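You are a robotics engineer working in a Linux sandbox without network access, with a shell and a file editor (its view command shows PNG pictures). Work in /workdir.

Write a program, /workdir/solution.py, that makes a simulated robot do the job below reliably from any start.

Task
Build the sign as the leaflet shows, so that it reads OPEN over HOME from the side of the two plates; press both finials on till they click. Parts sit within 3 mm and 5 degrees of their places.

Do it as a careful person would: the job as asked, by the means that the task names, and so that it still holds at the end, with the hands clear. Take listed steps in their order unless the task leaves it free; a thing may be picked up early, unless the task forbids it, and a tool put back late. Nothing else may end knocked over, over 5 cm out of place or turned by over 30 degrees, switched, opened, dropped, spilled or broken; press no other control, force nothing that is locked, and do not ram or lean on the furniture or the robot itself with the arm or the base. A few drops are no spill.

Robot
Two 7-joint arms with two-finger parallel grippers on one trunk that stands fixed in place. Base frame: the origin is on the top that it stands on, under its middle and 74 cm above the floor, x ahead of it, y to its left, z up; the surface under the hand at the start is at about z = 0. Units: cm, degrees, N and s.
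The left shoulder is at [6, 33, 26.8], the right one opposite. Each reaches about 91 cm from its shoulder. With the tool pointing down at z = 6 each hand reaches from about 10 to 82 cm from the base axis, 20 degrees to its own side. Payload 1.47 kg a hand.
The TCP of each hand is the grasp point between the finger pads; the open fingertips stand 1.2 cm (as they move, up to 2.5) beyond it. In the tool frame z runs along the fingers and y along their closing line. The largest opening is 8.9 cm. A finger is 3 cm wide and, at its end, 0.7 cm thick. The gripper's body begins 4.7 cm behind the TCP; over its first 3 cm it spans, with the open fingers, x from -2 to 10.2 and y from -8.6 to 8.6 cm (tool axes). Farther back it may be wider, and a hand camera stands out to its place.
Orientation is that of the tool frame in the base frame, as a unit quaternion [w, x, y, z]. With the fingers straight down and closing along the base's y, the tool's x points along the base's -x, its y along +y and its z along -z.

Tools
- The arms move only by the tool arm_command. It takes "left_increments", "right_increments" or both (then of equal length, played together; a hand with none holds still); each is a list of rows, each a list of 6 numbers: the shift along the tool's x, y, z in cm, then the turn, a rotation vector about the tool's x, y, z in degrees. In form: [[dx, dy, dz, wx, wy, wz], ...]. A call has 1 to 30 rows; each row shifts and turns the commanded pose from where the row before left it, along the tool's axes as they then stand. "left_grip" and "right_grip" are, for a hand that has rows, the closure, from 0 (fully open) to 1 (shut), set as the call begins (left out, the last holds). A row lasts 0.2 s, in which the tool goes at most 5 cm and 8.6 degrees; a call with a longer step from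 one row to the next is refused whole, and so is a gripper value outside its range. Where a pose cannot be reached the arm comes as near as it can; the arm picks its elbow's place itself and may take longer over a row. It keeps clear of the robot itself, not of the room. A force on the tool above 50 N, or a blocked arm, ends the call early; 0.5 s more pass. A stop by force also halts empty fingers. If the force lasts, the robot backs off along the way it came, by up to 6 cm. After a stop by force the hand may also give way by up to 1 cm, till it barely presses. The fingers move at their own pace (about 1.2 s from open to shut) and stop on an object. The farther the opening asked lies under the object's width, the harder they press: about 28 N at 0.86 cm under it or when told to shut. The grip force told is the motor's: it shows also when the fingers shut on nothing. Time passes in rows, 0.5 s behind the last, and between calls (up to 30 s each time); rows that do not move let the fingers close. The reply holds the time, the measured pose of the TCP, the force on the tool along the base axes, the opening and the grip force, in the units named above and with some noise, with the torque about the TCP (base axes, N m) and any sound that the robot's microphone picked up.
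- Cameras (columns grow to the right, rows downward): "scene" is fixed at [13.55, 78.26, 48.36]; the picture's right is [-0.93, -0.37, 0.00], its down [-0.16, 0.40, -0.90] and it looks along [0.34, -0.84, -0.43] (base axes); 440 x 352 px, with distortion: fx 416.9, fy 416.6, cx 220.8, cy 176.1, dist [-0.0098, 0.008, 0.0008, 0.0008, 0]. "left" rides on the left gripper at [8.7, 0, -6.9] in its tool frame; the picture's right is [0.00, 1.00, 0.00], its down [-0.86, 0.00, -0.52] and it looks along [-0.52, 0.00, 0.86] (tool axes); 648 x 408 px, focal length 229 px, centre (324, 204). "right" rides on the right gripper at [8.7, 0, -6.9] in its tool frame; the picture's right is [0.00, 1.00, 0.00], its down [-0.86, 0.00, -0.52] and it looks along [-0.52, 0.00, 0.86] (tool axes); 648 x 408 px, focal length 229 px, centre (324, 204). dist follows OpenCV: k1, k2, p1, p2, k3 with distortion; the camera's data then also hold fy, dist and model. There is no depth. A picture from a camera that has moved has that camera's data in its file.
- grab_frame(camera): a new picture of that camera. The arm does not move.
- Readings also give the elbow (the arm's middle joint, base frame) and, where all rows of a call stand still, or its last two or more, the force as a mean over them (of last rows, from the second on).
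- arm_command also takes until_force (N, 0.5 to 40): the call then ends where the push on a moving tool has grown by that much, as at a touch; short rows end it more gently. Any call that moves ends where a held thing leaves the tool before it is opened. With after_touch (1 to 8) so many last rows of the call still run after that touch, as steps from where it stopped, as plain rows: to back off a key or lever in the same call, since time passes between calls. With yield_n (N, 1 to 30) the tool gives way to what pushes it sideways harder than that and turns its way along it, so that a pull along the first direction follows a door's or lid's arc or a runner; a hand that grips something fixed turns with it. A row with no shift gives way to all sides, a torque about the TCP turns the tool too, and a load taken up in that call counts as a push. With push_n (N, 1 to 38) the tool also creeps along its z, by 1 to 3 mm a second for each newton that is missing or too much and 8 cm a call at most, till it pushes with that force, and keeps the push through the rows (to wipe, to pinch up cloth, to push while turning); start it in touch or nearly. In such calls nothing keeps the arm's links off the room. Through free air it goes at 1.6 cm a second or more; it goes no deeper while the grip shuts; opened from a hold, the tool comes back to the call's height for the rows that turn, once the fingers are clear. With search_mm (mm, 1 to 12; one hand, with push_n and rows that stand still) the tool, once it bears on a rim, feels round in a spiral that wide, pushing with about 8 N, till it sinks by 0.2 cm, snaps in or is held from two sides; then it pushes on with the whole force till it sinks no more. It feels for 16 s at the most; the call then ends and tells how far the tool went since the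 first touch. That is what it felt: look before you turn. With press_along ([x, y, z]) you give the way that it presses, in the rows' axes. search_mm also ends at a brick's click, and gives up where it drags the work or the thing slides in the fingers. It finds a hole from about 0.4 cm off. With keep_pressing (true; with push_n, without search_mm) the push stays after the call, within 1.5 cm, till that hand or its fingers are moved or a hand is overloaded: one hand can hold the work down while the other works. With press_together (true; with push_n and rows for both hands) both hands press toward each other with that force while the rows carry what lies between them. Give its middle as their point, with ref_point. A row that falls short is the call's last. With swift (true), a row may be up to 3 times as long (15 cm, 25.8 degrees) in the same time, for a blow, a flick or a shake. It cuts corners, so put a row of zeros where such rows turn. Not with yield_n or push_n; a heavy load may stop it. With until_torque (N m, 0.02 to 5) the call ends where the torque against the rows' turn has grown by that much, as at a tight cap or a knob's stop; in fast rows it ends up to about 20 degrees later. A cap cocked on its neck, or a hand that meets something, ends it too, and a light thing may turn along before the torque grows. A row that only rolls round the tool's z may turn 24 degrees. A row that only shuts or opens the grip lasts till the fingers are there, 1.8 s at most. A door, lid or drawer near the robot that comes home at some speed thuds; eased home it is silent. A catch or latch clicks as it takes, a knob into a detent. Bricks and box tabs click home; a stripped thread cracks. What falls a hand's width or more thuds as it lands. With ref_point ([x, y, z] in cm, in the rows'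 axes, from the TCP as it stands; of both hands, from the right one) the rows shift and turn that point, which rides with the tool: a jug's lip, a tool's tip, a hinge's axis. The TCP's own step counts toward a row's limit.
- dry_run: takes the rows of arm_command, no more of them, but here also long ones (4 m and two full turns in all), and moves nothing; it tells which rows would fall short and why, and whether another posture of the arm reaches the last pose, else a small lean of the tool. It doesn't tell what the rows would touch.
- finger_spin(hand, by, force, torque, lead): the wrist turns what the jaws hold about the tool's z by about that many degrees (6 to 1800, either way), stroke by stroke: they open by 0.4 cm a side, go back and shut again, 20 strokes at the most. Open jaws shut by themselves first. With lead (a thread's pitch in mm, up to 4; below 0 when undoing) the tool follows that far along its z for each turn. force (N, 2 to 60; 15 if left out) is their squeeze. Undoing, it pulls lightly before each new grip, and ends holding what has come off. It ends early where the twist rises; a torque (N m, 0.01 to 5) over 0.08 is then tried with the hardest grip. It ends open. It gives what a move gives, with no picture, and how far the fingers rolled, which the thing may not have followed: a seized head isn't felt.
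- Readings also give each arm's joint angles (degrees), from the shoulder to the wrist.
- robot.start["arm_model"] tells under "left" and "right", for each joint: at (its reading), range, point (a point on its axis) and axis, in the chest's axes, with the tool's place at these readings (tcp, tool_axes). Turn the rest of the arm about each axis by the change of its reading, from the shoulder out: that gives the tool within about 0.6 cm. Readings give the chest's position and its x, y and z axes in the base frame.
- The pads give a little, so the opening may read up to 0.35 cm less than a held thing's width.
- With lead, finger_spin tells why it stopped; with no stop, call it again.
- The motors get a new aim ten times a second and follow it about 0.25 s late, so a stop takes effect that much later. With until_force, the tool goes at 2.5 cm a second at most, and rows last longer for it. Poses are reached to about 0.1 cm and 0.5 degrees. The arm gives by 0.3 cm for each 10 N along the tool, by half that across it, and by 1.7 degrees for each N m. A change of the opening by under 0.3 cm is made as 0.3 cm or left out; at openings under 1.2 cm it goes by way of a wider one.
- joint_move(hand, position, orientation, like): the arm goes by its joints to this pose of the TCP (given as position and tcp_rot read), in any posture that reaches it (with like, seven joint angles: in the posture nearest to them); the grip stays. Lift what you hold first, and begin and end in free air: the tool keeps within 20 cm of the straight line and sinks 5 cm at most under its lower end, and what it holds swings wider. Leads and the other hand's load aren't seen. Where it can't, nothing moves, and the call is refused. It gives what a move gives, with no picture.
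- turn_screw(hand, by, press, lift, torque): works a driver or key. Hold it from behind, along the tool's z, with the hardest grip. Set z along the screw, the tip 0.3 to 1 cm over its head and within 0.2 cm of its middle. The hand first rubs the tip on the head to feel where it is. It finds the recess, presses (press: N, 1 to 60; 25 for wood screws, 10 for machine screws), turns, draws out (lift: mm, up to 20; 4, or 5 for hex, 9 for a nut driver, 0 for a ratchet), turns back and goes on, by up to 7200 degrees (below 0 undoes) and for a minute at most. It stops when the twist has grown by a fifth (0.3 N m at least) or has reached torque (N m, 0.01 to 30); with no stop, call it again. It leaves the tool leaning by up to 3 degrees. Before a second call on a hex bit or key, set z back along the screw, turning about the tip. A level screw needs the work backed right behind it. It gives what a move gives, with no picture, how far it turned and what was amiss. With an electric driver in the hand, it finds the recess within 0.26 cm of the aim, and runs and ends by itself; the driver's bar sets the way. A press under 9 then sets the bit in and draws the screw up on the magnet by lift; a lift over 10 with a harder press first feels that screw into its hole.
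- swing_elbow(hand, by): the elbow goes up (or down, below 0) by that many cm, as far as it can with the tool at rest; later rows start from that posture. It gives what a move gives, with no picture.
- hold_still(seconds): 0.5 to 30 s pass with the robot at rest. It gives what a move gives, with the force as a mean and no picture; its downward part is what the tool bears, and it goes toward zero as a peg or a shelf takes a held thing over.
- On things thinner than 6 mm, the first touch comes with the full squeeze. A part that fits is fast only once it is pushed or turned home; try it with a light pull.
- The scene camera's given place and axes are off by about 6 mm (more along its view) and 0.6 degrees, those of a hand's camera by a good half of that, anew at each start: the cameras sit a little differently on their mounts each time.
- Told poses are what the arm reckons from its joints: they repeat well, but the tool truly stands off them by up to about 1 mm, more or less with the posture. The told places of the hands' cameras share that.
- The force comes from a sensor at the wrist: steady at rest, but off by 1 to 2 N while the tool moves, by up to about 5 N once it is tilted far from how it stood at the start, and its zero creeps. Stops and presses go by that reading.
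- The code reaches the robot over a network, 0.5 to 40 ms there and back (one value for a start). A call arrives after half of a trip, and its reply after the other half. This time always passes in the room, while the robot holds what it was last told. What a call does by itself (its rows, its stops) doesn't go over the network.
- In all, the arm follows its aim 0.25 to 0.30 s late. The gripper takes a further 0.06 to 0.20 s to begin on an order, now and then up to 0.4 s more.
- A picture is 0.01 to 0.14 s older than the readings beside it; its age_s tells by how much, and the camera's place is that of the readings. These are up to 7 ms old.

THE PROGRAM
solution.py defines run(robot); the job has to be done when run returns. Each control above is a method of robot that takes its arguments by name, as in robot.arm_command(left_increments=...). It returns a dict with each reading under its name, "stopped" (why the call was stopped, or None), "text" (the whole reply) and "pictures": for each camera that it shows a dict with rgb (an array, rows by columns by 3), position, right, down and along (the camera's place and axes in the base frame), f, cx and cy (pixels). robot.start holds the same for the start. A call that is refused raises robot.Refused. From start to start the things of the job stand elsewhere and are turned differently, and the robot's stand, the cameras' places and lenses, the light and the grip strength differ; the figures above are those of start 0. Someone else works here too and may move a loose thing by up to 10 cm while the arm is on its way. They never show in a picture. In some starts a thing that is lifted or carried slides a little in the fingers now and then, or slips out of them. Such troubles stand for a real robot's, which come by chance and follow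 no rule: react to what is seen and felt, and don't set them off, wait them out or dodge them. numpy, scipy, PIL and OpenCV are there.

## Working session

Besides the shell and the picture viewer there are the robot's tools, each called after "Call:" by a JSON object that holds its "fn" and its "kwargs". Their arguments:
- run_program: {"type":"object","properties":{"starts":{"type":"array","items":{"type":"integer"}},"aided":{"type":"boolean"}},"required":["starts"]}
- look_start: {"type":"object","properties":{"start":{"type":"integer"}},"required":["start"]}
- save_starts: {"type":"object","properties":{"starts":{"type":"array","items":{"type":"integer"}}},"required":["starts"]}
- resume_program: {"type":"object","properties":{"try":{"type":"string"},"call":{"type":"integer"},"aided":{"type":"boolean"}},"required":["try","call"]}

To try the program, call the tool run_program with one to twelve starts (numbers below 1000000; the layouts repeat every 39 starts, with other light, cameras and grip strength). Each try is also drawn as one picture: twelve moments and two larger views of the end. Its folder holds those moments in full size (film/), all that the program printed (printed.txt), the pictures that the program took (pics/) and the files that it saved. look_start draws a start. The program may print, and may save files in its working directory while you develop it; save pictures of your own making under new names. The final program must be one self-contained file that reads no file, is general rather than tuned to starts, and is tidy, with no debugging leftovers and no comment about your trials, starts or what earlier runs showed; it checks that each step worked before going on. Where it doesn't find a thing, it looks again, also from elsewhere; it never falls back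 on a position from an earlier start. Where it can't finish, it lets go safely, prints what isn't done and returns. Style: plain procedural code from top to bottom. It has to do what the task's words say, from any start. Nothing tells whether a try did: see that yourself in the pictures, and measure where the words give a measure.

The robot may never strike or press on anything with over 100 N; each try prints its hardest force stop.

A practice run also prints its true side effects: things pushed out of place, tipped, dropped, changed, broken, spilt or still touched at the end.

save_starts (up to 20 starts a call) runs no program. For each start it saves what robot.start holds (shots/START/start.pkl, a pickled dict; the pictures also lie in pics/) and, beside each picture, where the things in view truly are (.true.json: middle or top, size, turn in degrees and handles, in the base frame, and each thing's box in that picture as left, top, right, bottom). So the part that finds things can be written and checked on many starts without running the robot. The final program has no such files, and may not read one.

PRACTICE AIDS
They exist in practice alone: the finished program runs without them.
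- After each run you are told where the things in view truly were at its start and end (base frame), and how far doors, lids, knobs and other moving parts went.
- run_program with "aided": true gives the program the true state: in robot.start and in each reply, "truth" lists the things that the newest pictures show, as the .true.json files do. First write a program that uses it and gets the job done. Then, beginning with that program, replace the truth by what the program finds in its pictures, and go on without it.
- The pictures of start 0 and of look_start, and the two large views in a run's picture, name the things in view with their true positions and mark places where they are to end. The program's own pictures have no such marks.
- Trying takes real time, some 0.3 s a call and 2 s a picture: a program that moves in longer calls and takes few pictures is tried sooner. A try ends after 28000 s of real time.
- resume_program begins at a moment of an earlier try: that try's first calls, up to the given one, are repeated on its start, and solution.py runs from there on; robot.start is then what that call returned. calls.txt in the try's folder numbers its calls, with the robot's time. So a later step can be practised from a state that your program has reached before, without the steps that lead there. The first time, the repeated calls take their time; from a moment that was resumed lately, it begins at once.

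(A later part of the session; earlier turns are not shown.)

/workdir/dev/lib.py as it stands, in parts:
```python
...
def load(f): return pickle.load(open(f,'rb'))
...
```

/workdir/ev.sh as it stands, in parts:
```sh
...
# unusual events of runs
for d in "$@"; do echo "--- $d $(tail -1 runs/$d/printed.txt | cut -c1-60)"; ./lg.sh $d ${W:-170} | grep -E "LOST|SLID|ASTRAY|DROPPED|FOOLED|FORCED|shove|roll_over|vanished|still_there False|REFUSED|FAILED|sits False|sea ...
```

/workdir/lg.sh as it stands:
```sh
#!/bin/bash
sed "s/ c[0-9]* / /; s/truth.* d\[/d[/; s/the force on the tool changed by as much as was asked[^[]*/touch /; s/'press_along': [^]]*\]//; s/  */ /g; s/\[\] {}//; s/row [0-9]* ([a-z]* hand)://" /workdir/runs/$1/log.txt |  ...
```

Call:
{"fn": "run_program", "kwargs": {"starts": [83,84,85,86,87,88,89,90,91,92], "aided": true}}

```text
start 83: the program ran to its end; ended at 733 s after 498 calls; force stops 0; side effects: none; picture: runs/035_start83/film.png
truly, at the start (base frame, cm): sign plinth middle [33.7, -2.2, 1.5], turned -94.0 degrees; letter rail middle [46.3, -10.2, 1.1], turned -92.0 degrees; block letter middle [44.5, 13.9, 3.4], turned -102.0 degrees; block letter middle [54.8, 31.1, 3.4], turned -66.0 degrees; block letter middle [39.1, 22.4, 3.4], turned 142.0 degrees; block letter middle [20.2, 18.5, 3.4], turned -105.0 degrees; block letter middle [7.7, 5.1, 3.4], turned 113.0 degrees; block letter middle [18.1, 5.3, 3.4], turned -176.0 degrees; block letter middle [34.1, 32.8, 3.4], turned 105.0 degrees; block letter middle [20.4, 27.2, 3.4], turned 18.0 degrees; sign post middle [26.8, -33.9, 0.9], turned 99.0 degrees; sign post middle [33.0, -33.7, 0.9], turned 86.0 degrees; day plate middle [8.9, -18.9, 1.8], turned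 85.0 degrees; time plate middle [21.5, -9.5, 1.8], turned -44.0 degrees; ball finial middle [47.2, -38.9, 1.3], turned -18.0 degrees; ball finial middle [49.2, -32.8, 1.3], turned -135.0 degrees
truly, at the end (base frame, cm): sign plinth middle [33.7, -2.2, 1.5], turned -94.0 degrees; letter rail middle [35.4, -2.3, 11.9], turned -94.0 degrees; block letter middle [36.0, 6.9, 4.8], turned -94.0 degrees; block letter middle [35.5, 0.7, 4.8], turned -94.0 degrees; block letter middle [35.1, -5.4, 4.8], turned -94.0 degrees; block letter middle [35.6, 0.8, 14.8], turned 86.0 degrees; block letter middle [34.7, -11.5, 14.8], turned 86.0 degrees; block letter middle [35.2, -5.4, 14.8], turned 86.0 degrees; block letter middle [34.7, -11.6, 4.8], turned -94.0 degrees; block letter middle [36.0, 7.0, 14.8], turned 86.0 degrees; sign post middle [34.2, -17.2, 7.9], turned 86.0 degrees; sign post middle [36.4, 12.7, 7.9], turned -4.0 degrees; day plate middle [30.4, 2.5, 3.2], turned 86.0 degrees; time plate middle [29.6, -8.9, 3.2], turned -94.0 degrees; ball finial middle [36.4, 12.7, 14.8], turned 176.0 degrees; ball finial middle [34.2, -17.2, 14.8], turned -65.0 degrees
{} The sign is built.

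start 84: the program ran to its end; ended at 767 s after 476 calls; force stops 0; side effects: none; picture: runs/035_start84/film.png
truly, at the start (base frame, cm): sign plinth middle [38.0, -11.3, 1.5], turned -94.0 degrees; letter rail middle [26.6, -13.0, 1.1], turned -90.0 degrees; block letter middle [24.0, 8.2, 3.4], turned -159.0 degrees; block letter middle [50.4, 28.7, 3.4], turned -145.0 degrees; block letter middle [27.3, 23.6, 3.4], turned 32.0 degrees; block letter middle [49.7, -2.3, 3.4], turned -170.0 degrees; block letter middle [52.3, -12.4, 3.4], turned -96.0 degrees; block letter middle [59.0, 12.9, 3.4], turned 44.0 degrees; block letter middle [13.0, -7.6, 3.4], turned 65.0 degrees; block letter middle [17.4, 18.9, 3.4], turned 146.0 degrees; sign post middle [27.5, -42.7, 0.9], turned 53.0 degrees; sign post middle [46.7, -39.5, 0.9], turned 64.0 degrees; day plate middle [19.7, -15.4, 1.8], turned -95.0 degrees; time plate middle [14.1, -16.2, 1.8], turned -120.0 degrees; ball finial middle [53.7, -48.6, 1.3], turned 77.0 degrees; ball finial middle [51.6, -24.2, 1.3], turned -142.0 degrees
truly, at the end (base frame, cm): sign plinth middle [38.0, -11.3, 1.5], turned -94.0 degrees; letter rail middle [39.6, -11.4, 11.9], turned 86.0 degrees; block letter middle [40.2, -2.2, 4.8], turned -94.0 degrees; block letter middle [39.8, -8.3, 4.8], turned 86.0 degrees; block letter middle [39.4, -14.6, 4.8], turned 86.0 degrees; block letter middle [39.0, -20.7, 4.8], turned -94.0 degrees; block letter middle [40.2, -2.1, 14.8], turned 86.0 degrees; block letter middle [39.8, -8.4, 14.8], turned -94.0 degrees; block letter middle [39.4, -14.6, 14.8], turned -94.0 degrees; block letter middle [39.0, -20.7, 14.8], turned -94.0 degrees; sign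 post middle [38.6, -26.4, 7.9], turned 86.0 degrees; sign post middle [40.7, 3.5, 7.9], turned -4.0 degrees; day plate middle [34.7, -6.6, 3.2], turned -94.0 degrees; time plate middle [33.9, -18.0, 3.2], turned -94.0 degrees; ball finial middle [40.7, 3.5, 14.8], turned 180.0 degrees; ball finial middle [38.6, -26.4, 14.8], turned -49.0 degrees
{} The sign is built.

start 85: the program ran to its end; ended at 667 s after 336 calls; force stops 0; side effects: none; picture: runs/035_start85/film.png
truly, at the start (base frame, cm): sign plinth middle [39.9, -11.1, 1.5], turned -92.0 degrees; letter rail middle [21.3, -9.1, 1.1], turned -90.0 degrees; block letter middle [29.9, 17.2, 3.4], turned 0.0 degrees; block letter middle [38.5, 19.1, 3.4], turned -32.0 degrees; block letter middle [27.1, 11.0, 3.4], turned 139.0 degrees; block letter middle [51.3, 11.3, 3.4], turned -92.0 degrees; block letter middle [26.6, 26.5, 3.4], turned 75.0 degrees; block letter middle [46.7, 21.7, 3.4], turned -71.0 degrees; block letter middle [67.3, 15.2, 3.4], turned -160.0 degrees; block letter middle [8.4, 7.7, 3.4], turned 101.0 degrees; sign post middle [40.0, -38.5, 0.9], turned 90.0 degrees; sign post middle [47.3, -38.3, 0.9], turned 79.0 degrees; day plate middle [34.4, -37.0, 1.8], turned 96.0 degrees; time plate middle [19.1, -40.3, 1.8], turned -169.0 degrees; ball finial middle [57.1, -37.4, 1.3], turned -112.0 degrees; ball finial middle [50.6, -21.6, 1.3], turned 106.0 degrees
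truly, at the end (base frame, cm): sign plinth middle [39.9, -11.1, 1.5], turned -92.0 degrees; letter rail middle [21.3, -9.1, 1.1], turned -90.0 degrees; block letter middle [41.7, -1.9, 4.8], turned -92.0 degrees; block letter middle [38.5, 19.1, 3.4], turned -32.0 degrees; block letter middle [41.3, -14.2, 4.8], turned -92.0 degrees; block letter middle [51.3, 11.3, 3.4], turned -92.0 degrees; block letter middle [41.5, -8.0, 4.8], turned 88.0 degrees; block letter middle [46.7, 21.7, 3.4], turned -71.0 degrees; block letter middle [67.3, 15.2, 3.4], turned -160.0 degrees; block letter middle [8.4, 7.7, 3.4], turned 101.0 degrees; sign post middle [40.0, -38.5, 0.9], turned 90.0 degrees; sign post middle [47.3, -38.3, 0.9], turned 79.0 degrees; day plate middle [34.4, -37.0, 1.8], turned 96.0 degrees; time plate middle [19.1, -40.3, 1.8], turned -169.0 degrees; ball finial middle [57.1, -37.4, 1.3], turned -112.0 degrees; ball finial middle [50.6, -21.6, 1.3], turned 106.0 degrees
{} Not done: E, post, post, rail, finial, finial, O, P, E, N, day, time

start 86: the program ran to its end; ended at 535 s after 360 calls; force stops 0; side effects: none; picture: runs/035_start86/film.png
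truly, at the start (base frame, cm): sign plinth middle [43.8, 0.2, 1.5], turned -100.0 degrees; letter rail middle [23.7, -1.2, 1.1], turned -91.0 degrees; block letter middle [19.6, 35.1, 3.4], turned -74.0 degrees; block letter middle [19.7, 47.9, 3.4], turned -127.0 degrees; block letter middle [34.2, 24.2, 3.4], turned 130.0 degrees; block letter middle [7.8, 23.9, 3.4], turned -74.0 degrees; block letter middle [24.2, 28.3, 3.4], turned -12.0 degrees; block letter middle [35.9, 38.5, 3.4], turned -116.0 degrees; block letter middle [45.9, 29.5, 3.4], turned 8.0 degrees; block letter middle [45.9, 38.0, 3.4], turned -62.0 degrees; sign post middle [41.8, -28.3, 0.9], turned 97.0 degrees; sign post middle [50.9, -28.1, 0.9], turned 85.0 degrees; day plate middle [30.2, -29.9, 1.8], turned -96.0 degrees; time plate middle [10.7, -16.7, 1.8], turned 170.0 degrees; ball finial middle [65.0, -33.0, 1.3], turned -126.0 degrees; ball finial middle [24.4, -21.8, 1.3], turned -128.0 degrees
truly, at the end (base frame, cm): sign plinth middle [43.8, 0.2, 1.5], turned -100.0 degrees; letter rail middle [45.3, -0.1, 11.9], turned -100.0 degrees; block letter middle [47.0, 9.0, 4.8], turned 80.0 degrees; block letter middle [44.8, -3.2, 4.8], turned -100.0 degrees; block letter middle [7.8, 23.9, 3.4], turned -74.0 degrees; block letter middle [46.0, 3.0, 4.8], turned 79.0 degrees; block letter middle [35.9, 38.5, 3.4], turned -116.0 degrees; block letter middle [43.8, -9.3, 4.8], turned -100.0 degrees; block letter middle [45.9, 38.0, 3.4], turned -62.0 degrees; sign post middle [42.8, -14.9, 7.9], turned -10.0 degrees; sign post middle [48.1, 14.7, 7.9], turned -10.0 degrees; day plate middle [30.2, -29.9, 1.8], turned -96.0 degrees; time plate middle [10.7, -16.7, 1.8], turned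 170.0 degrees; ball finial middle [48.0, 14.7, 14.9], turned 167.0 degrees; ball finial middle [42.8, -14.9, 14.8], turned -146.0 degrees; lattice sleeve middle [35.5, -50.0, 7.5], turned -90.0 degrees
{} Not done: finial, O, P, E, N, day, time

start 87: the program ran to its end; ended at 485 s after 284 calls; force stops 0; side effects: none; picture: runs/035_start87/film.png
truly, at the start (base frame, cm): sign plinth middle [38.8, -3.2, 1.5], turned -92.0 degrees; letter rail middle [16.7, 5.9, 1.1], turned 71.0 degrees; block letter middle [37.8, 19.5, 3.4], turned 141.0 degrees; block letter middle [40.6, 36.6, 3.4], turned 52.0 degrees; block letter middle [59.9, 26.2, 3.4], turned 39.0 degrees; block letter middle [38.1, 28.3, 3.4], turned -152.0 degrees; block letter middle [48.8, 22.7, 3.4], turned 70.0 degrees; block letter middle [45.1, 29.8, 3.4], turned -6.0 degrees; block letter middle [31.9, 26.8, 3.4], turned 12.0 degrees; block letter middle [51.2, -1.1, 3.4], turned -85.0 degrees; sign post middle [34.5, -30.8, 0.9], turned 91.0 degrees; sign post middle [44.5, -31.0, 0.9], turned 119.0 degrees; day plate middle [24.2, -21.9, 1.8], turned -176.0 degrees; time plate middle [17.1, -27.6, 1.8], turned 150.0 degrees; ball finial middle [61.4, -32.7, 1.3], turned -156.0 degrees; ball finial middle [55.8, -33.0, 1.3], turned -18.0 degrees
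truly, at the end (base frame, cm): sign plinth middle [38.8, -3.2, 1.5], turned -92.0 degrees; letter rail middle [40.5, -3.2, 11.9], turned -92.0 degrees; block letter middle [40.7, 6.1, 4.8], turned -92.0 degrees; block letter middle [40.5, -0.1, 4.8], turned 88.0 degrees; block letter middle [40.3, -6.3, 4.8], turned -92.0 degrees; block letter middle [38.1, 28.3, 3.4], turned -152.0 degrees; block letter middle [48.8, 22.7, 3.4], turned 70.0 degrees; block letter middle [45.1, 29.8, 3.4], turned -6.0 degrees; block letter middle [40.1, -12.6, 4.8], turned -92.0 degrees; block letter middle [51.2, -1.1, 3.4], turned -85.0 degrees; sign post middle [40.0, -18.2, 7.9], turned 88.0 degrees; sign post middle [40.9, 11.7, 7.9], turned -2.0 degrees; day plate middle [24.2, -21.9, 1.8], turned -176.0 degrees; time plate middle [17.1, -27.6, 1.8], turned 150.0 degrees; ball finial middle [61.5, -33.0, 1.3], turned -85.0 degrees; ball finial middle [40.9, 11.7, 14.9], turned 160.0 degrees
{} Not done: finial, finial, O, P, E, N, day, time

start 88: the program ran to its end; ended at 891 s after 553 calls; force stops 0; side effects: none; picture: runs/035_start88/film.png
truly, at the start (base frame, cm): sign plinth middle [39.3, -10.8, 1.5], turned -86.0 degrees; letter rail middle [27.9, -8.1, 1.1], turned -90.0 degrees; block letter middle [51.1, -14.7, 3.4], turned 15.0 degrees; block letter middle [28.5, 14.2, 3.4], turned 62.0 degrees; block letter middle [11.9, -2.3, 3.4], turned -4.0 degrees; block letter middle [50.5, 8.8, 3.4], turned -80.0 degrees; block letter middle [33.5, 32.2, 3.4], turned 43.0 degrees; block letter middle [62.9, 22.3, 3.4], turned 123.0 degrees; block letter middle [37.0, 17.3, 3.4], turned -40.0 degrees; sign post middle [39.6, -38.0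, 0.9], turned 77.0 degrees; sign post middle [48.9, -39.2, 0.9], turned 70.0 degrees; day plate middle [22.2, -33.8, 1.8], turned 143.0 degrees; time plate middle [21.6, -11.4, 1.8], turned 46.0 degrees; ball finial middle [59.4, -35.6, 1.3], turned -138.0 degrees; ball finial middle [65.8, -38.4, 1.3], turned -39.0 degrees; sign leaflet middle [65.3, -10.0, 13.3], turned -91.0 degrees
truly, at the end (base frame, cm): sign plinth middle [39.3, -10.8, 1.5], turned -86.0 degrees; letter rail middle [40.9, -10.7, 11.9], turned -86.0 degrees; block letter middle [40.2, -1.4, 4.8], turned 94.0 degrees; block letter middle [41.6, -20.0, 14.8], turned 94.0 degrees; block letter middle [41.1, -13.8, 4.8], turned 94.0 degrees; block letter middle [40.7, -7.6, 14.8], turned 94.0 degrees; block letter middle [40.6, -7.6, 4.8], turned 94.0 degrees; block letter middle [41.2, -13.8, 14.8], turned 94.0 degrees; block letter middle [41.6, -20.0, 4.8], turned -86.0 degrees; block letter middle [40.2, -1.4, 14.8], turned 94.0 degrees; sign post middle [39.8, 4.3, 7.9], turned 4.0 degrees; sign post middle [42.0, -25.6, 7.9], turned 94.0 degrees; day plate middle [35.4, -6.6, 3.2], turned -86.0 degrees; time plate middle [36.2, -18.0, 3.2], turned 94.0 degrees; ball finial middle [39.8, 4.3, 14.8], turned 50.0 degrees; ball finial middle [42.0, -25.6, 14.8], turned -11.0 degrees
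{} The sign is built.

start 89: the program ran to its end; ended at 869 s after 513 calls; force stops 0; side effects: none; picture: runs/035_start89/film.png
truly, at the start (base frame, cm): sign plinth middle [39.0, -13.0, 1.5], turned -90.0 degrees; letter rail middle [24.2, -17.7, 1.1], turned -94.0 degrees; block letter middle [15.6, 18.5, 3.4], turned 104.0 degrees; block letter middle [51.0, 20.3, 3.4], turned -148.0 degrees; block letter middle [33.2, 11.6, 3.4], turned -171.0 degrees; block letter middle [49.7, 3.8, 3.4], turned 164.0 degrees; block letter middle [39.1, 12.3, 3.4], turned -112.0 degrees; block letter middle [28.6, 25.5, 3.4], turned 124.0 degrees; block letter middle [47.9, 10.6, 3.4], turned -82.0 degrees; block letter middle [43.4, 19.5, 3.4], turned 57.0 degrees; sign post middle [40.4, -40.6, 0.9], turned 97.0 degrees; sign post middle [45.4, -43.9, 0.9], turned 90.0 degrees; day plate middle [52.3, -41.6, 1.8], turned 69.0 degrees; time plate middle [32.2, -36.9, 1.8], turned 45.0 degrees; ball finial middle [49.6, -20.3, 1.3], turned 60.0 degrees; ball finial middle [21.8, -39.4, 1.3], turned 65.0 degrees
truly, at the end (base frame, cm): sign plinth middle [39.0, -13.0, 1.5], turned -90.0 degrees; letter rail middle [40.7, -13.0, 11.9], turned -90.0 degrees; block letter middle [40.6, -3.7, 4.8], turned -90.0 degrees; block letter middle [40.6, -9.9, 4.8], turned -90.0 degrees; block letter middle [40.6, -16.1, 4.8], turned -90.0 degrees; block letter middle [40.6, -9.9, 14.8], turned 90.0 degrees; block letter middle [40.7, -22.3, 14.8], turned -90.0 degrees; block letter middle [40.6, -16.1, 14.8], turned 90.0 degrees; block letter middle [40.6, -22.3, 4.8], turned -90.0 degrees; block letter middle [40.6, -3.7, 14.8], turned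 90.0 degrees; sign post middle [40.6, 2.0, 7.9], turned 0.0 degrees; sign post middle [40.6, -28.0, 7.9], turned 180.0 degrees; day plate middle [35.4, -8.5, 3.2], turned 90.0 degrees; time plate middle [35.4, -20.0, 3.2], turned 90.0 degrees; ball finial middle [40.6, -28.0, 14.8], turned -31.0 degrees; ball finial middle [40.6, 2.0, 14.8], turned 46.0 degrees
{} The sign is built.

start 90: the program ran to its end; ended at 847 s after 514 calls; force stops 0; side effects: none; picture: runs/035_start90/film.png
truly, at the start (base frame, cm): sign plinth middle [37.0, -3.2, 1.5], turned -89.0 degrees; letter rail middle [26.2, -5.0, 1.1], turned -90.0 degrees; block letter middle [47.0, 27.7, 3.4], turned -150.0 degrees; block letter middle [25.9, 20.7, 3.4], turned 176.0 degrees; block letter middle [41.0, 28.2, 3.4], turned -74.0 degrees; block letter middle [38.1, 21.1, 3.4], turned -102.0 degrees; block letter middle [18.9, 25.7, 3.4], turned 65.0 degrees; block letter middle [31.9, 28.6, 3.4], turned 56.0 degrees; block letter middle [48.0, 8.0, 3.4], turned -104.0 degrees; block letter middle [15.3, 19.1, 3.4], turned 138.0 degrees; sign post middle [50.8, -26.1, 0.9], turned 102.0 degrees; sign post middle [46.1, -29.9, 0.9], turned 90.0 degrees; day plate middle [18.5, -9.7, 1.8], turned -68.0 degrees; time plate middle [39.6, -29.1, 1.8], turned -180.0 degrees; ball finial middle [20.6, -26.1, 1.3], turned 57.0 degrees; ball finial middle [51.9, -37.5, 1.3], turned -158.0 degrees
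truly, at the end (base frame, cm): sign plinth middle [37.0, -3.2, 1.5], turned -89.0 degrees; letter rail middle [38.6, -3.2, 11.9], turned -89.0 degrees; block letter middle [38.5, 6.2, 4.8], turned -89.0 degrees; block letter middle [38.6, -0.1, 4.8], turned 91.0 degrees; block letter middle [38.7, -6.2, 4.8], turned 91.0 degrees; block letter middle [38.8, -12.5, 4.8], turned -89.0 degrees; block letter middle [38.8, -12.5, 14.8], turned -89.0 degrees; block letter middle [38.7, -6.2, 14.8], turned 91.0 degrees; block letter middle [38.6, -0.1, 14.8], turned 91.0 degrees; block letter middle [38.4, 6.2, 14.8], turned 91.0 degrees; sign post middle [38.4, 11.8, 7.9], turned 1.0 degrees; sign post middle [38.9, -18.2, 7.9], turned 91.0 degrees; day plate middle [33.3, 1.2, 3.2], turned -89.0 degrees; time plate middle [33.5, -10.3, 3.2], turned -89.0 degrees; ball finial middle [38.4, 11.8, 14.8], turned 166.0 degrees; ball finial middle [38.9, -18.2, 14.8], turned 149.0 degrees
{} The sign is built.

start 91: the program ran to its end; ended at 1156 s after 619 calls; force stops 0; side effects: none; picture: runs/035_start91/film.png
truly, at the start (base frame, cm): sign plinth middle [39.0, -13.0, 1.5], turned -90.0 degrees; letter rail middle [27.3, -8.5, 1.1], turned -90.0 degrees; block letter middle [49.3, -11.5, 3.4], turned -130.0 degrees; block letter middle [17.8, 6.5, 3.4], turned -15.0 degrees; block letter middle [36.5, 12.1, 3.4], turned -94.0 degrees; block letter middle [49.8, 9.2, 3.4], turned 103.0 degrees; block letter middle [41.5, 17.7, 3.4], turned 39.0 degrees; block letter middle [15.9, -8.7, 3.4], turned 155.0 degrees; block letter middle [49.8, 18.4, 3.4], turned 96.0 degrees; block letter middle [34.4, 20.7, 3.4], turned -22.0 degrees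; sign post middle [39.0, -42.5, 0.9], turned 89.0 degrees; sign post middle [52.9, -42.3, 0.9], turned 100.0 degrees; day plate middle [21.0, -19.5, 1.8], turned 111.0 degrees; time plate middle [51.1, -19.4, 1.8], turned 96.0 degrees; ball finial middle [26.8, -47.1, 1.3], turned -116.0 degrees; ball finial middle [25.9, -37.5, 1.3], turned 99.0 degrees
truly, at the end (base frame, cm): sign plinth middle [39.0, -13.0, 1.5], turned -90.0 degrees; letter rail middle [40.7, -13.0, 11.9], turned 90.0 degrees; block letter middle [40.6, -3.7, 4.8], turned -90.0 degrees; block letter middle [40.7, -3.7, 14.8], turned 90.0 degrees; block letter middle [40.6, -16.1, 4.8], turned -90.0 degrees; block letter middle [40.7, -16.0, 14.8], turned -90.0 degrees; block letter middle [40.6, -9.9, 4.8], turned -90.0 degrees; block letter middle [40.7, -9.9, 14.8], turned -90.0 degrees; block letter middle [40.6, -22.3, 4.8], turned -90.0 degrees; block letter middle [40.7, -22.3, 14.8], turned -90.0 degrees; sign post middle [40.6, 2.0, 7.9], turned -90.0 degrees; sign post middle [40.6, -28.0, 7.9], turned 90.0 degrees; day plate middle [35.4, -8.5, 3.2], turned 90.0 degrees; time plate middle [35.4, -20.0, 3.2], turned 90.0 degrees; ball finial middle [40.6, 2.0, 14.8], turned 34.0 degrees; ball finial middle [40.6, -28.0, 14.8], turned -15.0 degrees
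{} The sign is built.

start 92: the program ran to its end; ended at 944 s after 558 calls; force stops 0; side effects: none; picture: runs/035_start92/film.png
truly, at the start (base frame, cm): sign plinth middle [38.5, -16.3, 1.5], turned -90.0 degrees; letter rail middle [26.9, -19.7, 1.1], turned -91.0 degrees; block letter middle [54.1, 19.6, 3.4], turned -35.0 degrees; block letter middle [45.9, 22.7, 3.4], turned -82.0 degrees; block letter middle [32.0, 11.0, 3.4], turned -121.0 degrees; block letter middle [20.4, 17.3, 3.4], turned -145.0 degrees; block letter middle [49.3, -9.1, 3.4], turned 109.0 degrees; block letter middle [38.6, 9.7, 3.4], turned -46.0 degrees; block letter middle [21.7, 3.3, 3.4], turned 28.0 degrees; block letter middle [20.4, 27.1, 3.4], turned -39.0 degrees; sign post middle [40.0, -43.5, 0.9], turned 90.0 degrees; sign post middle [55.1, -41.9, 0.9], turned 109.0 degrees; day plate middle [18.9, -35.4, 1.8], turned -72.0 degrees; time plate middle [13.2, -13.5, 1.8], turned -22.0 degrees; ball finial middle [35.1, -41.4, 1.3], turned -124.0 degrees; ball finial middle [49.6, -27.6, 1.3], turned -15.0 degrees
truly, at the end (base frame, cm): sign plinth middle [38.5, -16.3, 1.5], turned -90.0 degrees; letter rail middle [40.2, -16.3, 11.9], turned -89.0 degrees; block letter middle [40.1, -6.9, 4.8], turned 90.0 degrees; block letter middle [40.3, -25.6, 14.8], turned -89.0 degrees; block letter middle [40.1, -19.4, 4.8], turned -90.0 degrees; block letter middle [40.2, -25.5, 4.8], turned -90.0 degrees; block letter middle [40.1, -13.1, 4.8], turned -90.0 degrees; block letter middle [40.2, -19.3, 14.8], turned 91.0 degrees; block letter middle [40.2, -13.2, 14.8], turned 91.0 degrees; block letter middle [40.1, -6.9, 14.8], turned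 91.0 degrees; sign post middle [40.0, -1.3, 7.9], turned -180.0 degrees; sign post middle [40.3, -31.2, 7.9], turned -180.0 degrees; day plate middle [34.9, -11.8, 3.2], turned 90.0 degrees; time plate middle [35.0, -23.3, 3.2], turned -90.0 degrees; ball finial middle [40.3, -31.2, 14.8], turned -15.0 degrees; ball finial middle [40.0, -1.3, 14.8], turned 16.0 degrees
{} The sign is built.
```

```bash
cd /workdir && ./lg.sh 035_start85 200 | grep -v -E "see_held|above|see_sign| arm_command" | sed -n '1,200p' | cut -c1-260 | awk 'NR<14 || /STEP 4/{f=1} NR<14||f' | head -75
```

```text
0 t0 find_plinth (True, '[ 39.97 -11.14 -0. ][ -0. -0. -90.9]')
27 t38 find_sign True
27 t38 calibrate [ 39.71 -11.15 0. ][ -0. -0. -91.7][-0.35 0.07 -0.31][-0. 0.3 -0.1] [ 0. -0.33 -0.06][ 0.1 -0.1 0.6]
27 t38 locate 14v m0 rail[21.1 -9.2 0. ]0.90/3401
27 t38 locate 14v m0 day[ 34.3 -37.1 0. ]0.89/1820
27 t38 locate 14v m0 time[ 18.9 -40.4 0. ]0.79/1556
27 t38 locate 14v m0 post[ 48.4 -32. 0.9]0.77/376 post[ 39.9 -32.1 0.9]0.77/485
27 t38 locate 14v m0 finial[ 49.9 -20. 1.2]0.71/198 finial[ 56.3 -39.1 1.2]0.66/156
27 t38 locate 14v m0 H[29.7 17.1 0. ]0.66/133 O[38.3 19. 0. ]0.61/156 M[26.9 10.9 0. ]0.61/152 E[51.2 11.2 -0. ]0.56/58 O[26.5 26.4 0. ]0.53/248 P[46.6 21.6 0. ]0.65/121 E[67.1 15.1 -0. ]0.57/-1 N[8.2
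37 t87 locate 16v m0 E[51.2 11.2 0. ]0.59/117 E[67.2 15.2 0. ]0.60/105
37 t87 === STEP 1 H
37 t87 plan_carry H left cost 0.4 grip [0.18 0. 6.51][178.5 0. -23.5] out [0. 0. 8.]
43 t108 still_there True H 0.68 [29.84 17.1 0. ] d[ 0.06 0.1 -0.05] yaw 0.0 tilt 0
45 t110 still_there True H 0.63 [29.82 17.13 0. ] d[ 0.08 0.07 -0.05] yaw 0.0 tilt 0
47 t112 still_there True H 0.59 [29.8 17.14 0. ] d[ 0.1 0.06 -0.05] yaw 0.0 tilt 0
50 t116 take H True
59 t126 feel_in True
68 t141 sits True H 0.67 [ 0.02 -0. 0.04][ 0.2 0. -0.2] d[ 0.06 -0.01 -0.05] yaw -92.0 tilt 0
68 t141 confirm H True
68 t141 === STEP 2 O
68 t141 plan_carry O left cost 0.4 grip [-0. 0. 6.19][ 0. 180. -0.] out [0. 0. 8.]
68 t141 plan_carry O right cost 0.0 grip [ 0. -0. 6.19][180. 0. -0.] out [0. 0. 8.]
72 t153 still_there True O 0.73 [26.54 26.39 0. ] d[ 0.06 0.11 -0.05] yaw 75.0 tilt 0
74 t154 still_there True O 0.62 [26.55 26.39 0. ] d[ 0.05 0.11 -0.05] yaw 75.0 tilt 0
76 t156 still_there True O 0.72 [26.55 26.37 0. ] d[ 0.05 0.13 -0.05] yaw 75.0 tilt 0
79 t160 take O True
89 t173 feel_in True
94 t180 sits True O 0.72 [0.01 0.02 0.02][-0. 0.4 -0.3] d[ 0.07 0.1 -0.05] yaw 88.0 tilt 0
94 t180 confirm O True
94 t180 === STEP 3 M
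94 t180 plan_carry M right cost 0.0 grip [-0. 0. 6.19][-180. -0. -0.] out [0. 0. 8.]
100 t194 still_there True M 0.71 [26.96 10.89 0. ] d[ 0.14 0.11 -0.05] yaw 139.0 tilt 0
102 t196 still_there True M 0.67 [26.96 10.92 0. ] d[ 0.14 0.08 -0.05] yaw 139.0 tilt 0
104 t198 still_there True M 0.79 [26.91 10.98 0. ] d[ 0.19 0.02 -0.05] yaw 139.0 tilt 0
107 t202 take M True
118 t217 feel_in True
123 t224 sits True M 0.70 [ 0.04 -0.02 0.01][-0.7 0.3 -0.2] d[ 0.06 0.06 -0.05] yaw -92.0 tilt 0
123 t224 confirm M True
123 t224 === STEP 4 E
123 t224 plan_carry E left cost 0.4 grip [0. 0. 6.19][180. 0. -0.] out [0. 0. 8.]
123 t224 plan_carry E left cost 8.6 grip [-0. -0.15 5.99][-119.3 119.3 15.7] out [0. 0. 8.]
130 t244 still_there True E 0.71 [51.23 11.17 0. ] d[ 0.07 0.13 -0.05] yaw -92.0 tilt 0
132 t246 still_there True E 0.63 [51.3 11.17 0. ] d[ 0. 0.13 -0.05] yaw -92.0 tilt 0
132 t246 vanished E 0.48 [67.19 15.15 0. ] d[ 0.11 0.05 -0.05] yaw -160.0 tilt 0
142 t261 locate 4v m0 E[67.2 15.1 -0. ]0.64/57
144 t264 locate 5v m0 E[67.2 15.1 -0. ]0.67/134
144 t264 find_again ['E'] True near [51.21 11.18 3.45] fallen 0
144 t264 take E False
144 t264 plan_carry E left cost 0.0 grip [0. 0. 6.19][-180. -0. 0.] out [0. 0. 8.]
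144 t264 plan_carry E left cost 8.3 grip [ 0. -0.15 5.99][-119.3 119.3 15.7] out [0. 0. 8.]
149 t282 still_there True E 0.72 [51.26 11.17 0. ] d[ 0.04 0.13 -0.05] yaw -92.0 tilt 0
151 t283 still_there True E 0.62 [51.26 11.16 0. ] d[ 0.04 0.14 -0.05] yaw -92.0 tilt 0
151 t283 vanished E 0.41 [67.2 15.13 -0. ] d[ 0.1 0.07 -0.05] yaw -160.0 tilt 0
161 t298 locate 4v m0 E[67.2 15.1 -0. ]0.62/68
161 t298 find_again ['E'] True near [51.3 11.17 3.45] fallen 0
161 t298 take E False
161 t298 plan_carry E left cost 0.0 grip [-0. 0. 6.19][-180. -0. -0.] out [0. 0. 8.]
161 t298 plan_carry E left cost 8.3 grip [ 0. -0.15 5.99][-119.3 119.3 15.7] out [0. 0. 8.]
165 t314 still_there True E 0.71 [51.23 11.16 0. ] d[ 0.07 0.14 -0.05] yaw -92.0 tilt 0
167 t316 still_there True E 0.62 [51.28 11.2 0. ] d[ 0.02 0.1 -0.05] yaw -92.0 tilt 0
167 t316 vanished E 0.41 [67.17 15.13 -0. ] d[ 0.13 0.07 -0.05] yaw -160.0 tilt 0
177 t331 locate 4v m0 E[67.2 15.1 -0. ]0.63/63
177 t331 find_again ['E'] True near [51.26 11.16 3.45] fallen 0
177 t331 take E False
177 t331 plan_carry E left cost 0.0 grip [-0. -0. 6.19][-180. 0. -0.] out [0. 0. 8.]
177 t331 plan_carry E left cost 8.3 grip [ 0. -0.15 5.99][-119.3 119.3 15.7] out [0. 0. 8.]
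181 t347 still_there True E 0.75 [51.25 11.16 0. ] d[ 0.05 0.14 -0.05] yaw -92.0 tilt 0
183 t348 still_there True E 0.64 [51.26 11.19 0. ] d[ 0.04 0.11 -0.05] yaw -92.0 tilt 0
183 t348 vanished E 0.47 [67.19 15.13 -0. ] d[ 0.11 0.07 -0.05] yaw -160.0 tilt 0
193 t364 locate 4v m0 E[67.2 15.1 -0. ]0.63/63
193 t364 find_again ['E'] True near [51.28 11.2 3.45] fallen 0
193 t364 take E False
193 t364 plan_carry E left cost 0.0 grip [-0. -0. 6.19][-180. -0. -0.] out [0. 0. 8.]
193 t364 plan_carry E left cost 8.3 grip [ 0. -0.15 5.99][-119.3 119.3 15.7] out [0. 0. 8.]
198 t380 still_there True E 0.71 [51.24 11.18 0. ] d[ 0.06 0.12 -0.05] yaw -92.0 tilt 0
```

```bash
cd /workdir && for s in 86 87; do echo == $s; ./lg.sh 035_start$s 170 | awk '/STEP (8|9)/{f=1} f' | grep -v -E "refit|see_sign" | tail -32; done
```

```text
== 86
287 t432 arm_command l {'until_force': 5} stop: None [41.75, -16.15, 18.5] F [1.0, -0.6, -0.4] gap 2.59 
289 t433 arm_command l {'until_force': 5} stop: None [41.77, -16.19, 17.68] F [0.8, -0.6, -0.4] gap 2.59 
291 t434 arm_command l {'until_force': 5} stop: None [41.8, -16.2, 17.43] F [0.8, -0.4, -0.2] gap 2.59 
292 t436 arm_command l {'until_force': 8} stop: None [41.87, -16.2, 16.0] F [0.0, -0.6, 7.4] gap 2.59 
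292 t439 above [ 0.08 -0.05 0.13]
292 t439 feel_in True
293 t439 arm_command l {'until_force': 25} stop: None [42.0, -16.36, 15.84] F [-0.1, -0.2, 19.8] gap 2.59 ['heard: snap'] {'heard': 'snap'}
296 t445 sits True finial 0.68 [0. 0.04 0.04][-0.8 -0. -0. ] d[-0.09 0.1 0.1 ] yaw -145.0 tilt 0
296 t445 confirm finial True
296 t445 === STEP 9 finial
296 t445 plan_carry finial right cost 7.7 grip [-1.38 0. 2.17][-132.7 -0. -121.6] out [0. 0. 8.]
303 t457 still_there True finial 0.79 [ 63.81 -34.42 1.15] d[0.21 0.03 0. ] yaw -126.0 tilt 85
305 t459 still_there True finial 0.84 [ 63.82 -34.42 1.15] d[0.2 0.04 0. ] yaw -126.0 tilt 85
307 t461 still_there True finial 0.85 [ 63.83 -34.37 1.15] d[ 0.19 -0.01 0. ] yaw -126.0 tilt 85
310 t465 see_held 0.88 moved [ 0.2 -0. -0.05][-0. -0.2 0. ] d[ 0.11 -0.04 -0.1 ] yaw -128.0 tilt 85
310 t465 take finial True
317 t475 see_held 0.63 moved [ 0.06 0. -0.04][ 0. -0. 0.] d[ 0.4 -0.06 -0.01] yaw 170.0 tilt 1
318 t475 arm_command r {'until_force': 5} stop: None [46.6, 14.79, 17.6] F [-1.2, 0.6, 2.6] gap 2.69 
320 t477 arm_command r {'until_force': 5} stop: None [46.61, 14.81, 16.75] F [-1.4, 0.6, 2.1] gap 2.69 
322 t478 arm_command r {'until_force': 5} stop: None [46.61, 14.83, 16.5] F [-1.4, 0.9, 2.3] gap 2.69 
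323 t479 arm_command r {'until_force': 8} stop:  touch [46.67, 14.87, 15.17] F [-1.6, 0.6, 3.3] gap 2.69 [] {'stopped in row 14 (right hand)': "the force on the tool chan
323 t483 above [0.05 0.02 0.27]
323 t483 feel_in True
324 t483 arm_command r {'until_force': 25} stop: None [46.82, 14.97, 15.11] F [-2.1, 0.1, 17.5] gap 2.69 
327 t490 sits True finial 0.75 [0. 0.04 0.22][-0.2 0. 0. ] d[0.3 0.06 0.2 ] yaw 170.0 tilt 0
327 t490 confirm finial True
336 t503 arm_command r {'until_force': 30} stop: None [48.78, 14.72, 18.85] F [1.2, 0.7, 15.2] gap 0.0 
337 t510 press finial None
341 t514 arm_command r {'until_force': 40} stop: None [48.84, 14.71, 18.85] F [1.5, 0.4, 14.5] gap 0.0 
342 t520 press finial None
348 t531 missing_from_sign []
350 t535 END
== 87
240 t412 === STEP 8 finial
240 t412 plan_carry finial right cost 6.8 grip [-1.7 -0. 2.85][ -0. 140. -0.] out [0. 0. 8.]
240 t412 plan_carry finial right cost 11.5 grip [-1.71 0. 2.02][115.7 0. 137.9] out [0. 0. 8.]
243 t418 still_there True finial 0.72 [ 57.45 -33.41 1.15] d[-0.04 -0.1 0. ] yaw -18.0 tilt 85
245 t420 still_there True finial 0.71 [ 57.46 -33.44 1.15] d[-0.05 -0.1 0. ] yaw -18.0 tilt 85
247 t422 still_there True finial 0.67 [ 57.49 -33.45 1.15] d[-0.08 -0.08 0. ] yaw -18.0 tilt 85
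250 t425 see_held 0.68 moved [ 0.04 -0. -0.03][ 0. -0. -0.] d[-0.02 -0.13 -0.09] yaw 9.0 tilt 85
250 t425 take finial True
256 t434 see_held 0.63 moved [ 0.01 -0. -0.01][ 0. 0. -0.] d[ 0.03 -0.18 -0.03] yaw 151.0 tilt 1
257 t434 arm_command r {'until_force': 5} stop: None [39.61, 12.6, 18.5] F [0.7, 0.0, -0.3] gap 2.68 
259 t436 arm_command r {'until_force': 5} stop: None [39.63, 12.6, 17.58] F [0.9, -0.1, -0.4] gap 2.68 
261 t437 arm_command r {'until_force': 5} stop: None [39.62, 12.56, 17.35] F [0.5, 0.1, -0.5] gap 2.68 
262 t438 arm_command r {'until_force': 8} stop:  touch [39.76, 12.67, 16.03] F [0.4, -0.3, 0.8] gap 2.68 [] {'stopped in row 14 (right hand)': "the force on the tool chan
262 t442 above [0.13 0.1 0.22]
262 t442 feel_in True
263 t442 arm_command r {'until_force': 25} stop: None [39.79, 12.83, 15.96] F [-0.5, -0.7, 15.0] gap 2.68 
266 t448 sits True finial 0.78 [-0.02 -0.02 0.19][ 0.7 -0.3 0. ] d[-0.08 -0.06 0.2 ] yaw 160.0 tilt 0
266 t448 confirm finial True
272 t456 arm_command r {'until_force': 30} stop: None [41.48, 12.61, 18.85] F [0.3, 0.8, 16.8] gap 0.0 
273 t463 press finial None
277 t468 arm_command r {'until_force': 40} stop: None [41.49, 12.67, 18.86] F [0.5, 0.7, 17.0] gap 0.0 
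278 t475 press finial None
281 t480 missing_from_sign []
284 t485 END
```

```bash
cd /workdir && grep -A14 -E "^#(336) " runs/035_start86/texts.txt | cut -c1-420 | head -24; for d in runs/03[0235]_*; do grep -E "until_force': (25|30|40)" $d/log.txt | sed "s/.*arm_command/$(basename $d | sed s/start//)/; s/{'until_force': //; s/the force on the tool changed by as much as was asked[^[]*/touch /; s/{'stopped.*//; s/{'heard.*//; s/\[\] {}//; s/row [0-9]* ([a-z]* hand)://; s/  */ /g; s/gap [0-9.]*//"; done | cut -c1-110 | tail -70
```

```text
#336 arm_command
clock: 507.6
left_position: [24.33, 54.83, 39.81]
left_tcp_rot: [0.002, 0.998, -0.071, 0.0]
left_contact_force: [0.4, 0.1, 0.1]
left_moment: [-0.02, 0.06, 0.01]
left_finger_gap: 3.24
left_grasp_force: 0.0
left_joint angles: [-51.3, -34.9, 0.8, 119.9, 0.6, 95.1, -58.7]
left_elbow: [-1.72, 23.21, 53.8]
right_position: [48.78, 14.72, 18.85]
right_tcp_rot: [-0.006, 0.992, -0.001, -0.125]
right_contact_force: [1.2, 0.7, 15.2]
right_moment: [-0.1, 0.14, 0.02]
right_finger_gap: 0.0
030_61 r 25} stop: None [32.94, -57.29, 15.97] F [0.3, -0.5, 17.8]  ['heard: snap'] 
030_61 r 25} stop: None [31.12, -25.32, 14.89] F [0.4, -3.2, 22.1]  ['heard: snap'] 
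030_63 r 25} stop: None [36.53, 19.42, 16.12] F [-1.8, -1.4, 14.3]  
030_63 r 30} stop: None [37.38, 18.36, 18.97] F [-0.5, -1.6, 20.8]  ['heard: snap'] 
030_63 r 25} stop: None [38.42, -12.8, 15.0] F [-0.9, -1.6, 21.7]  ['heard: snap'] 
030_65 r 25} stop: None [39.01, 11.44, 15.11] F [-1.2, -5.2, 17.0]  ['heard: snap'] 
030_65 r 25} stop: None [41.58, -19.48, 15.88] F [-1.8, -3.2, 17.9]  ['heard: snap'] 
030_66 r 25} stop: None [41.08, -16.56, 15.1] F [-0.5, -0.7, 21.2]  ['heard: snap'] 
030_66 l 25} stop: None [41.44, 13.7, 15.82] F [-1.2, 2.1, 20.4]  
030_66 l 30} stop: None [40.34, 12.5, 18.87] F [-1.6, 0.8, 24.4]  ['heard: snap'] 
030_67 r 25} stop: None [39.2, -51.71, 15.09] F [0.3, -0.8, 23.9]  ['heard: snap'] 
030_67 r 25} stop: None [38.99, -19.74, 15.14] F [-0.7, 1.1, 24.3]  ['heard: snap'] 
030_68 r 25} stop: None [37.12, -12.11, 15.92] F [-0.9, -1.0, 17.5]  
030_68 l 25} stop: None [37.14, 19.03, 15.12] F [0.0, 1.2, 24.0]  ['heard: snap'] 
030_69 r 25} stop: None [37.92, 8.52, 15.07] F [1.7, -1.5, 13.7]  
030_69 r 30} stop: None [39.15, 9.45, 18.91] F [0.1, -0.8, 23.5]  ['heard: snap'] 
030_69 r 25} stop: None [43.38, -21.61, 15.08] F [1.1, -2.5, 22.0]  ['heard: snap'] 
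030_70 l 25} stop: None [38.63, 13.64, 15.13] F [-0.8, 0.2, 20.4]  
030_70 r 25} stop: None [41.06, -18.31, 15.86] F [-0.3, 0.2, 17.2]  ['heard: snap'] 
030_71 r 25} stop: None [40.35, -20.69, 15.01] F [0.3, -1.0, 21.6]  
030_71 l 25} stop: None [42.15, 10.54, 15.88] F [-0.2, 1.2, 17.0]  ['heard: snap'] 
032_60 r 25} stop: None [40.8, -26.74, 14.9] F [0.7, 0.7, 19.3]  
032_60 r 25} stop: None [41.94, -58.72, 15.88] F [0.4, -1.0, 17.9]  ['heard: snap'] 
032_62 r 25} stop: None [38.59, -13.53, 15.12] F [0.0, -0.7, 23.0]  ['heard: snap'] 
032_62 r 25} stop: None [36.29, 17.15, 15.14] F [-0.3, -2.1, 13.2]  ['heard: snap'] 
032_70 l 25} stop: None [39.52, 13.17, 15.03] F [0.4, -0.6, 19.0]  
032_70 r 25} stop: None [41.09, -18.23, 15.8] F [-0.2, -0.6, 19.7]  ['heard: snap'] 
032_72 r 25} stop: None [39.38, -17.37, 14.94] F [-0.6, -0.4, 14.3]  ['heard: snap'] 
032_72 l 25} stop: None [42.21, 12.72, 15.85] F [-0.7, 0.6, 19.9]  
032_72 l 30} stop: None [40.97, 11.66, 18.83] F [-1.4, 1.3, 23.9]  ['heard: snap'] 
032_74 r 25} stop: None [38.98, 7.18, 15.15] F [-0.5, -0.8, 22.1]  ['heard: snap'] 
032_74 r 25} stop: None [41.2, -23.58, 14.9] F [-0.4, -1.3, 22.8]  ['heard: snap'] 
032_75 r 25} stop: None [42.26, 8.7, 15.88] F [-1.0, -1.0, 13.9]  
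032_75 r 25} stop: None [41.16, -22.84, 15.1] F [0.3, 0.7, 23.0]  ['heard: snap'] 
032_77 r 25} stop: None [37.18, 14.55, 14.77] F [-0.1, -0.7, 14.1]  ['heard: snap'] 
032_77 r 25} stop: None [40.0, -16.2, 15.88] F [-0.9, -0.6, 18.6]  ['heard: snap'] 
033_78 r 25} stop: None [38.82, 11.92, 14.96] F [-4.9, -1.8, 21.7]  ['heard: snap'] 
033_78 r 25} stop: None [41.52, -19.26, 15.81] F [0.3, -0.9, 19.6]  
033_79 r 25} stop: None [40.1, -32.08, 15.85] F [-0.7, -0.5, 21.6]  ['heard: snap'] 
033_79 r 25} stop: None [38.05, -0.45, 15.82] F [0.0, -0.6, 18.6]  ['heard: snap'] 
033_80 r 25} stop: None [41.61, 20.51, 15.1] F [-0.4, -1.9, 15.7]  ['heard: snap'] 
033_80 r 25} stop: None [40.68, -8.61, 15.06] F [-0.5, 0.0, 22.2]  
033_82 r 25} stop: None [39.47, 13.32, 15.19] F [0.2, -0.5, 13.1]  ['heard: snap'] 
033_82 r 25} stop: None [42.32, -17.6, 15.9] F [0.5, -0.3, 18.5]  ['heard: snap'] 
035_83 r 25} stop: None [34.86, -18.4, 14.9] F [0.0, -0.8, 20.7]  
035_83 r 25} stop: None [35.22, 12.97, 15.06] F [-0.5, -0.8, 21.2]  ['heard: snap'] 
035_84 r 25} stop: None [39.52, 3.85, 15.26] F [-0.5, -1.2, 15.4]  ['heard: snap'] 
035_84 r 25} stop: None [39.23, -27.56, 15.06] F [-0.1, -0.5, 23.8]  
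035_86 l 25} stop: None [42.0, -16.36, 15.84] F [-0.1, -0.2, 19.8]  ['heard: snap'] 
035_86 r 25} stop: None [46.82, 14.97, 15.11] F [-2.1, 0.1, 17.5]  
035_86 r 30} stop: None [48.78, 14.72, 18.85] F [1.2, 0.7, 15.2]  
035_86 r 40} stop: None [48.84, 14.71, 18.85] F [1.5, 0.4, 14.5]  
035_87 r 25} stop: None [39.79, 12.83, 15.96] F [-0.5, -0.7, 15.0]  
035_87 r 30} stop: None [41.48, 12.61, 18.85] F [0.3, 0.8, 16.8]  
035_87 r 40} stop: None [41.49, 12.67, 18.86] F [0.5, 0.7, 17.0]  
035_88 r 25} stop: None [43.64, -26.36, 15.83] F [-0.2, 0.2, 20.4]  ['heard: snap'] 
035_88 r 25} stop: None [41.14, 5.17, 15.85] F [0.5, 1.5, 17.0]  
035_89 r 25} stop: None [41.82, -28.57, 15.04] F [0.4, -0.4, 20.1]  ['heard: snap'] 
035_89 l 25} stop: None [42.01, 2.63, 15.89] F [-1.1, 2.2, 18.6]  ['heard: snap'] 
035_90 r 25} stop: None [38.01, -17.39, 14.79] F [0.0, 4.1, 18.1]  ['heard: snap'] 
035_90 r 25} stop: None [37.11, 12.92, 15.89] F [-1.5, 1.0, 14.9]  ['heard: snap'] 
035_91 r 25} stop: None [41.89, 2.88, 15.86] F [0.4, 0.4, 14.3]  ['heard: snap'] 
035_91 r 25} stop: None [42.26, -28.74, 15.83] F [-0.4, -2.3, 21.1]  
035_92 r 25} stop: None [41.54, -31.83, 15.13] F [-0.4, 0.4, 25.9]  ['heard: snap'] 
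035_92 l 25} stop: None [41.67, -0.4, 15.78] F [-0.5, 2.3, 15.6]  ['heard: snap'] 
```

```bash
cd /workdir && python3 - <<'E'
import pickle,numpy as np
for R,ns,h in (('035_start86',range(291,297),'left'),('035_start86',range(322,328),'right'),('035_start86',range(334,343),'right')):
    C=pickle.load(open(f'runs/{R}/calls.pkl','rb'))
    for n in ns:
        k,a,r,p=C[n-1]
        if k=='grab_frame': continue
        rows=np.array(a.get(h+'_increments',[[0]*6]))
        print(n,k,len(rows),np.linalg.norm(rows[:,:3].sum(0)).round(2),{x:y for x,y in a.items() if 'incr' not in x and k!='joint_move'},r[h+'_position'],r[h+'_contact_force'],r[h+'_finger_gap'],r['clock'])
E
grep -A32 -E "^#(336) " runs/035_start86/texts.txt | tail -16 | cut -c1-500
```

```text
291 arm_command 1 0.2 {'until_force': 5} [41.8, -16.2, 17.43] [0.8, -0.4, -0.2] 2.59 435.5
292 arm_command 14 2.0 {'until_force': 8} [41.87, -16.2, 16.0] [0.0, -0.6, 7.4] 2.59 438.9
293 arm_command 10 1.0 {'until_force': 25} [42.0, -16.36, 15.84] [-0.1, -0.2, 19.8] 2.59 441.4
294 arm_command 1 0.0 {'left_grip': 0.6370786516853932} [42.01, -16.35, 15.86] [0.5, -0.4, -0.3] 3.24 443.3
295 arm_command 5 7.0 {} [39.65, -18.78, 20.58] [0.8, -0.6, 0.0] 3.24 445.1
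322 arm_command 1 0.24 {'until_force': 5} [46.61, 14.83, 16.5] [-1.4, 0.9, 2.3] 2.69 479.2
323 arm_command 14 2.0 {'until_force': 8} [46.67, 14.87, 15.17] [-1.6, 0.6, 3.3] 2.69 482.9
324 arm_command 10 1.0 {'until_force': 25} [46.82, 14.97, 15.11] [-2.1, 0.1, 17.5] 2.69 485.4
325 arm_command 1 0.0 {'right_grip': 0.6370786516853932} [46.79, 14.93, 15.13] [-1.3, 1.0, 2.4] 3.19 487.2
326 arm_command 5 7.0 {} [39.76, 16.09, 14.72] [-1.1, 1.0, 2.7] 3.19 489.9
335 arm_command 3 2.88 {} [48.53, 14.54, 20.87] [1.4, 0.9, 1.3] 0.0 502.6
336 arm_command 22 3.2 {'until_force': 30} [48.78, 14.72, 18.85] [1.2, 0.7, 15.2] 0.0 507.6
337 arm_command 6 5.35 {} [48.5, 14.53, 23.05] [1.1, 0.6, 0.9] 0.0 509.6
338 joint_move 1 0.0 {} [48.49, 14.47, 23.72] [0.9, 0.7, 0.7] 0.0 512.4
340 arm_command 3 2.89 {} [48.55, 14.57, 20.92] [1.0, 0.9, 0.9] 0.0 513.8
341 arm_command 22 3.2 {'until_force': 40} [48.84, 14.71, 18.85] [1.5, 0.4, 14.5] 0.0 518.8
342 arm_command 6 5.34 {} [48.48, 14.53, 23.04] [1.1, 0.5, 0.6] 0.0 520.5
right_elbow: [24.4, -15.2, 41.99]
right joints allow a turn about the tool's z of: [140.0, -230.0]
chest position: [-0.01, -0.03, 26.79]
chest axes: [[1.0, 0.0, 0.0002], [0.0, 1.0, 0.0001], [-0.0002, -0.0001, 1.0]]
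#337 arm_command
clock: 509.6
left_position: [24.33, 54.83, 39.8]
left_tcp_rot: [0.003, 0.998, -0.071, 0.0]
left_contact_force: [0.5, 0.0, 0.1]
left_moment: [-0.01, 0.07, 0.01]
left_finger_gap: 3.24
left_grasp_force: 0.1
left_joint angles: [-51.3, -34.9, 0.8, 119.9, 0.6, 95.1, -58.7]
left_elbow: [-1.72, 23.21, 53.8]
right_position: [48.5, 14.53, 23.05]
right_tcp_rot: [0.005, 0.991, 0.002, -0.134]
```

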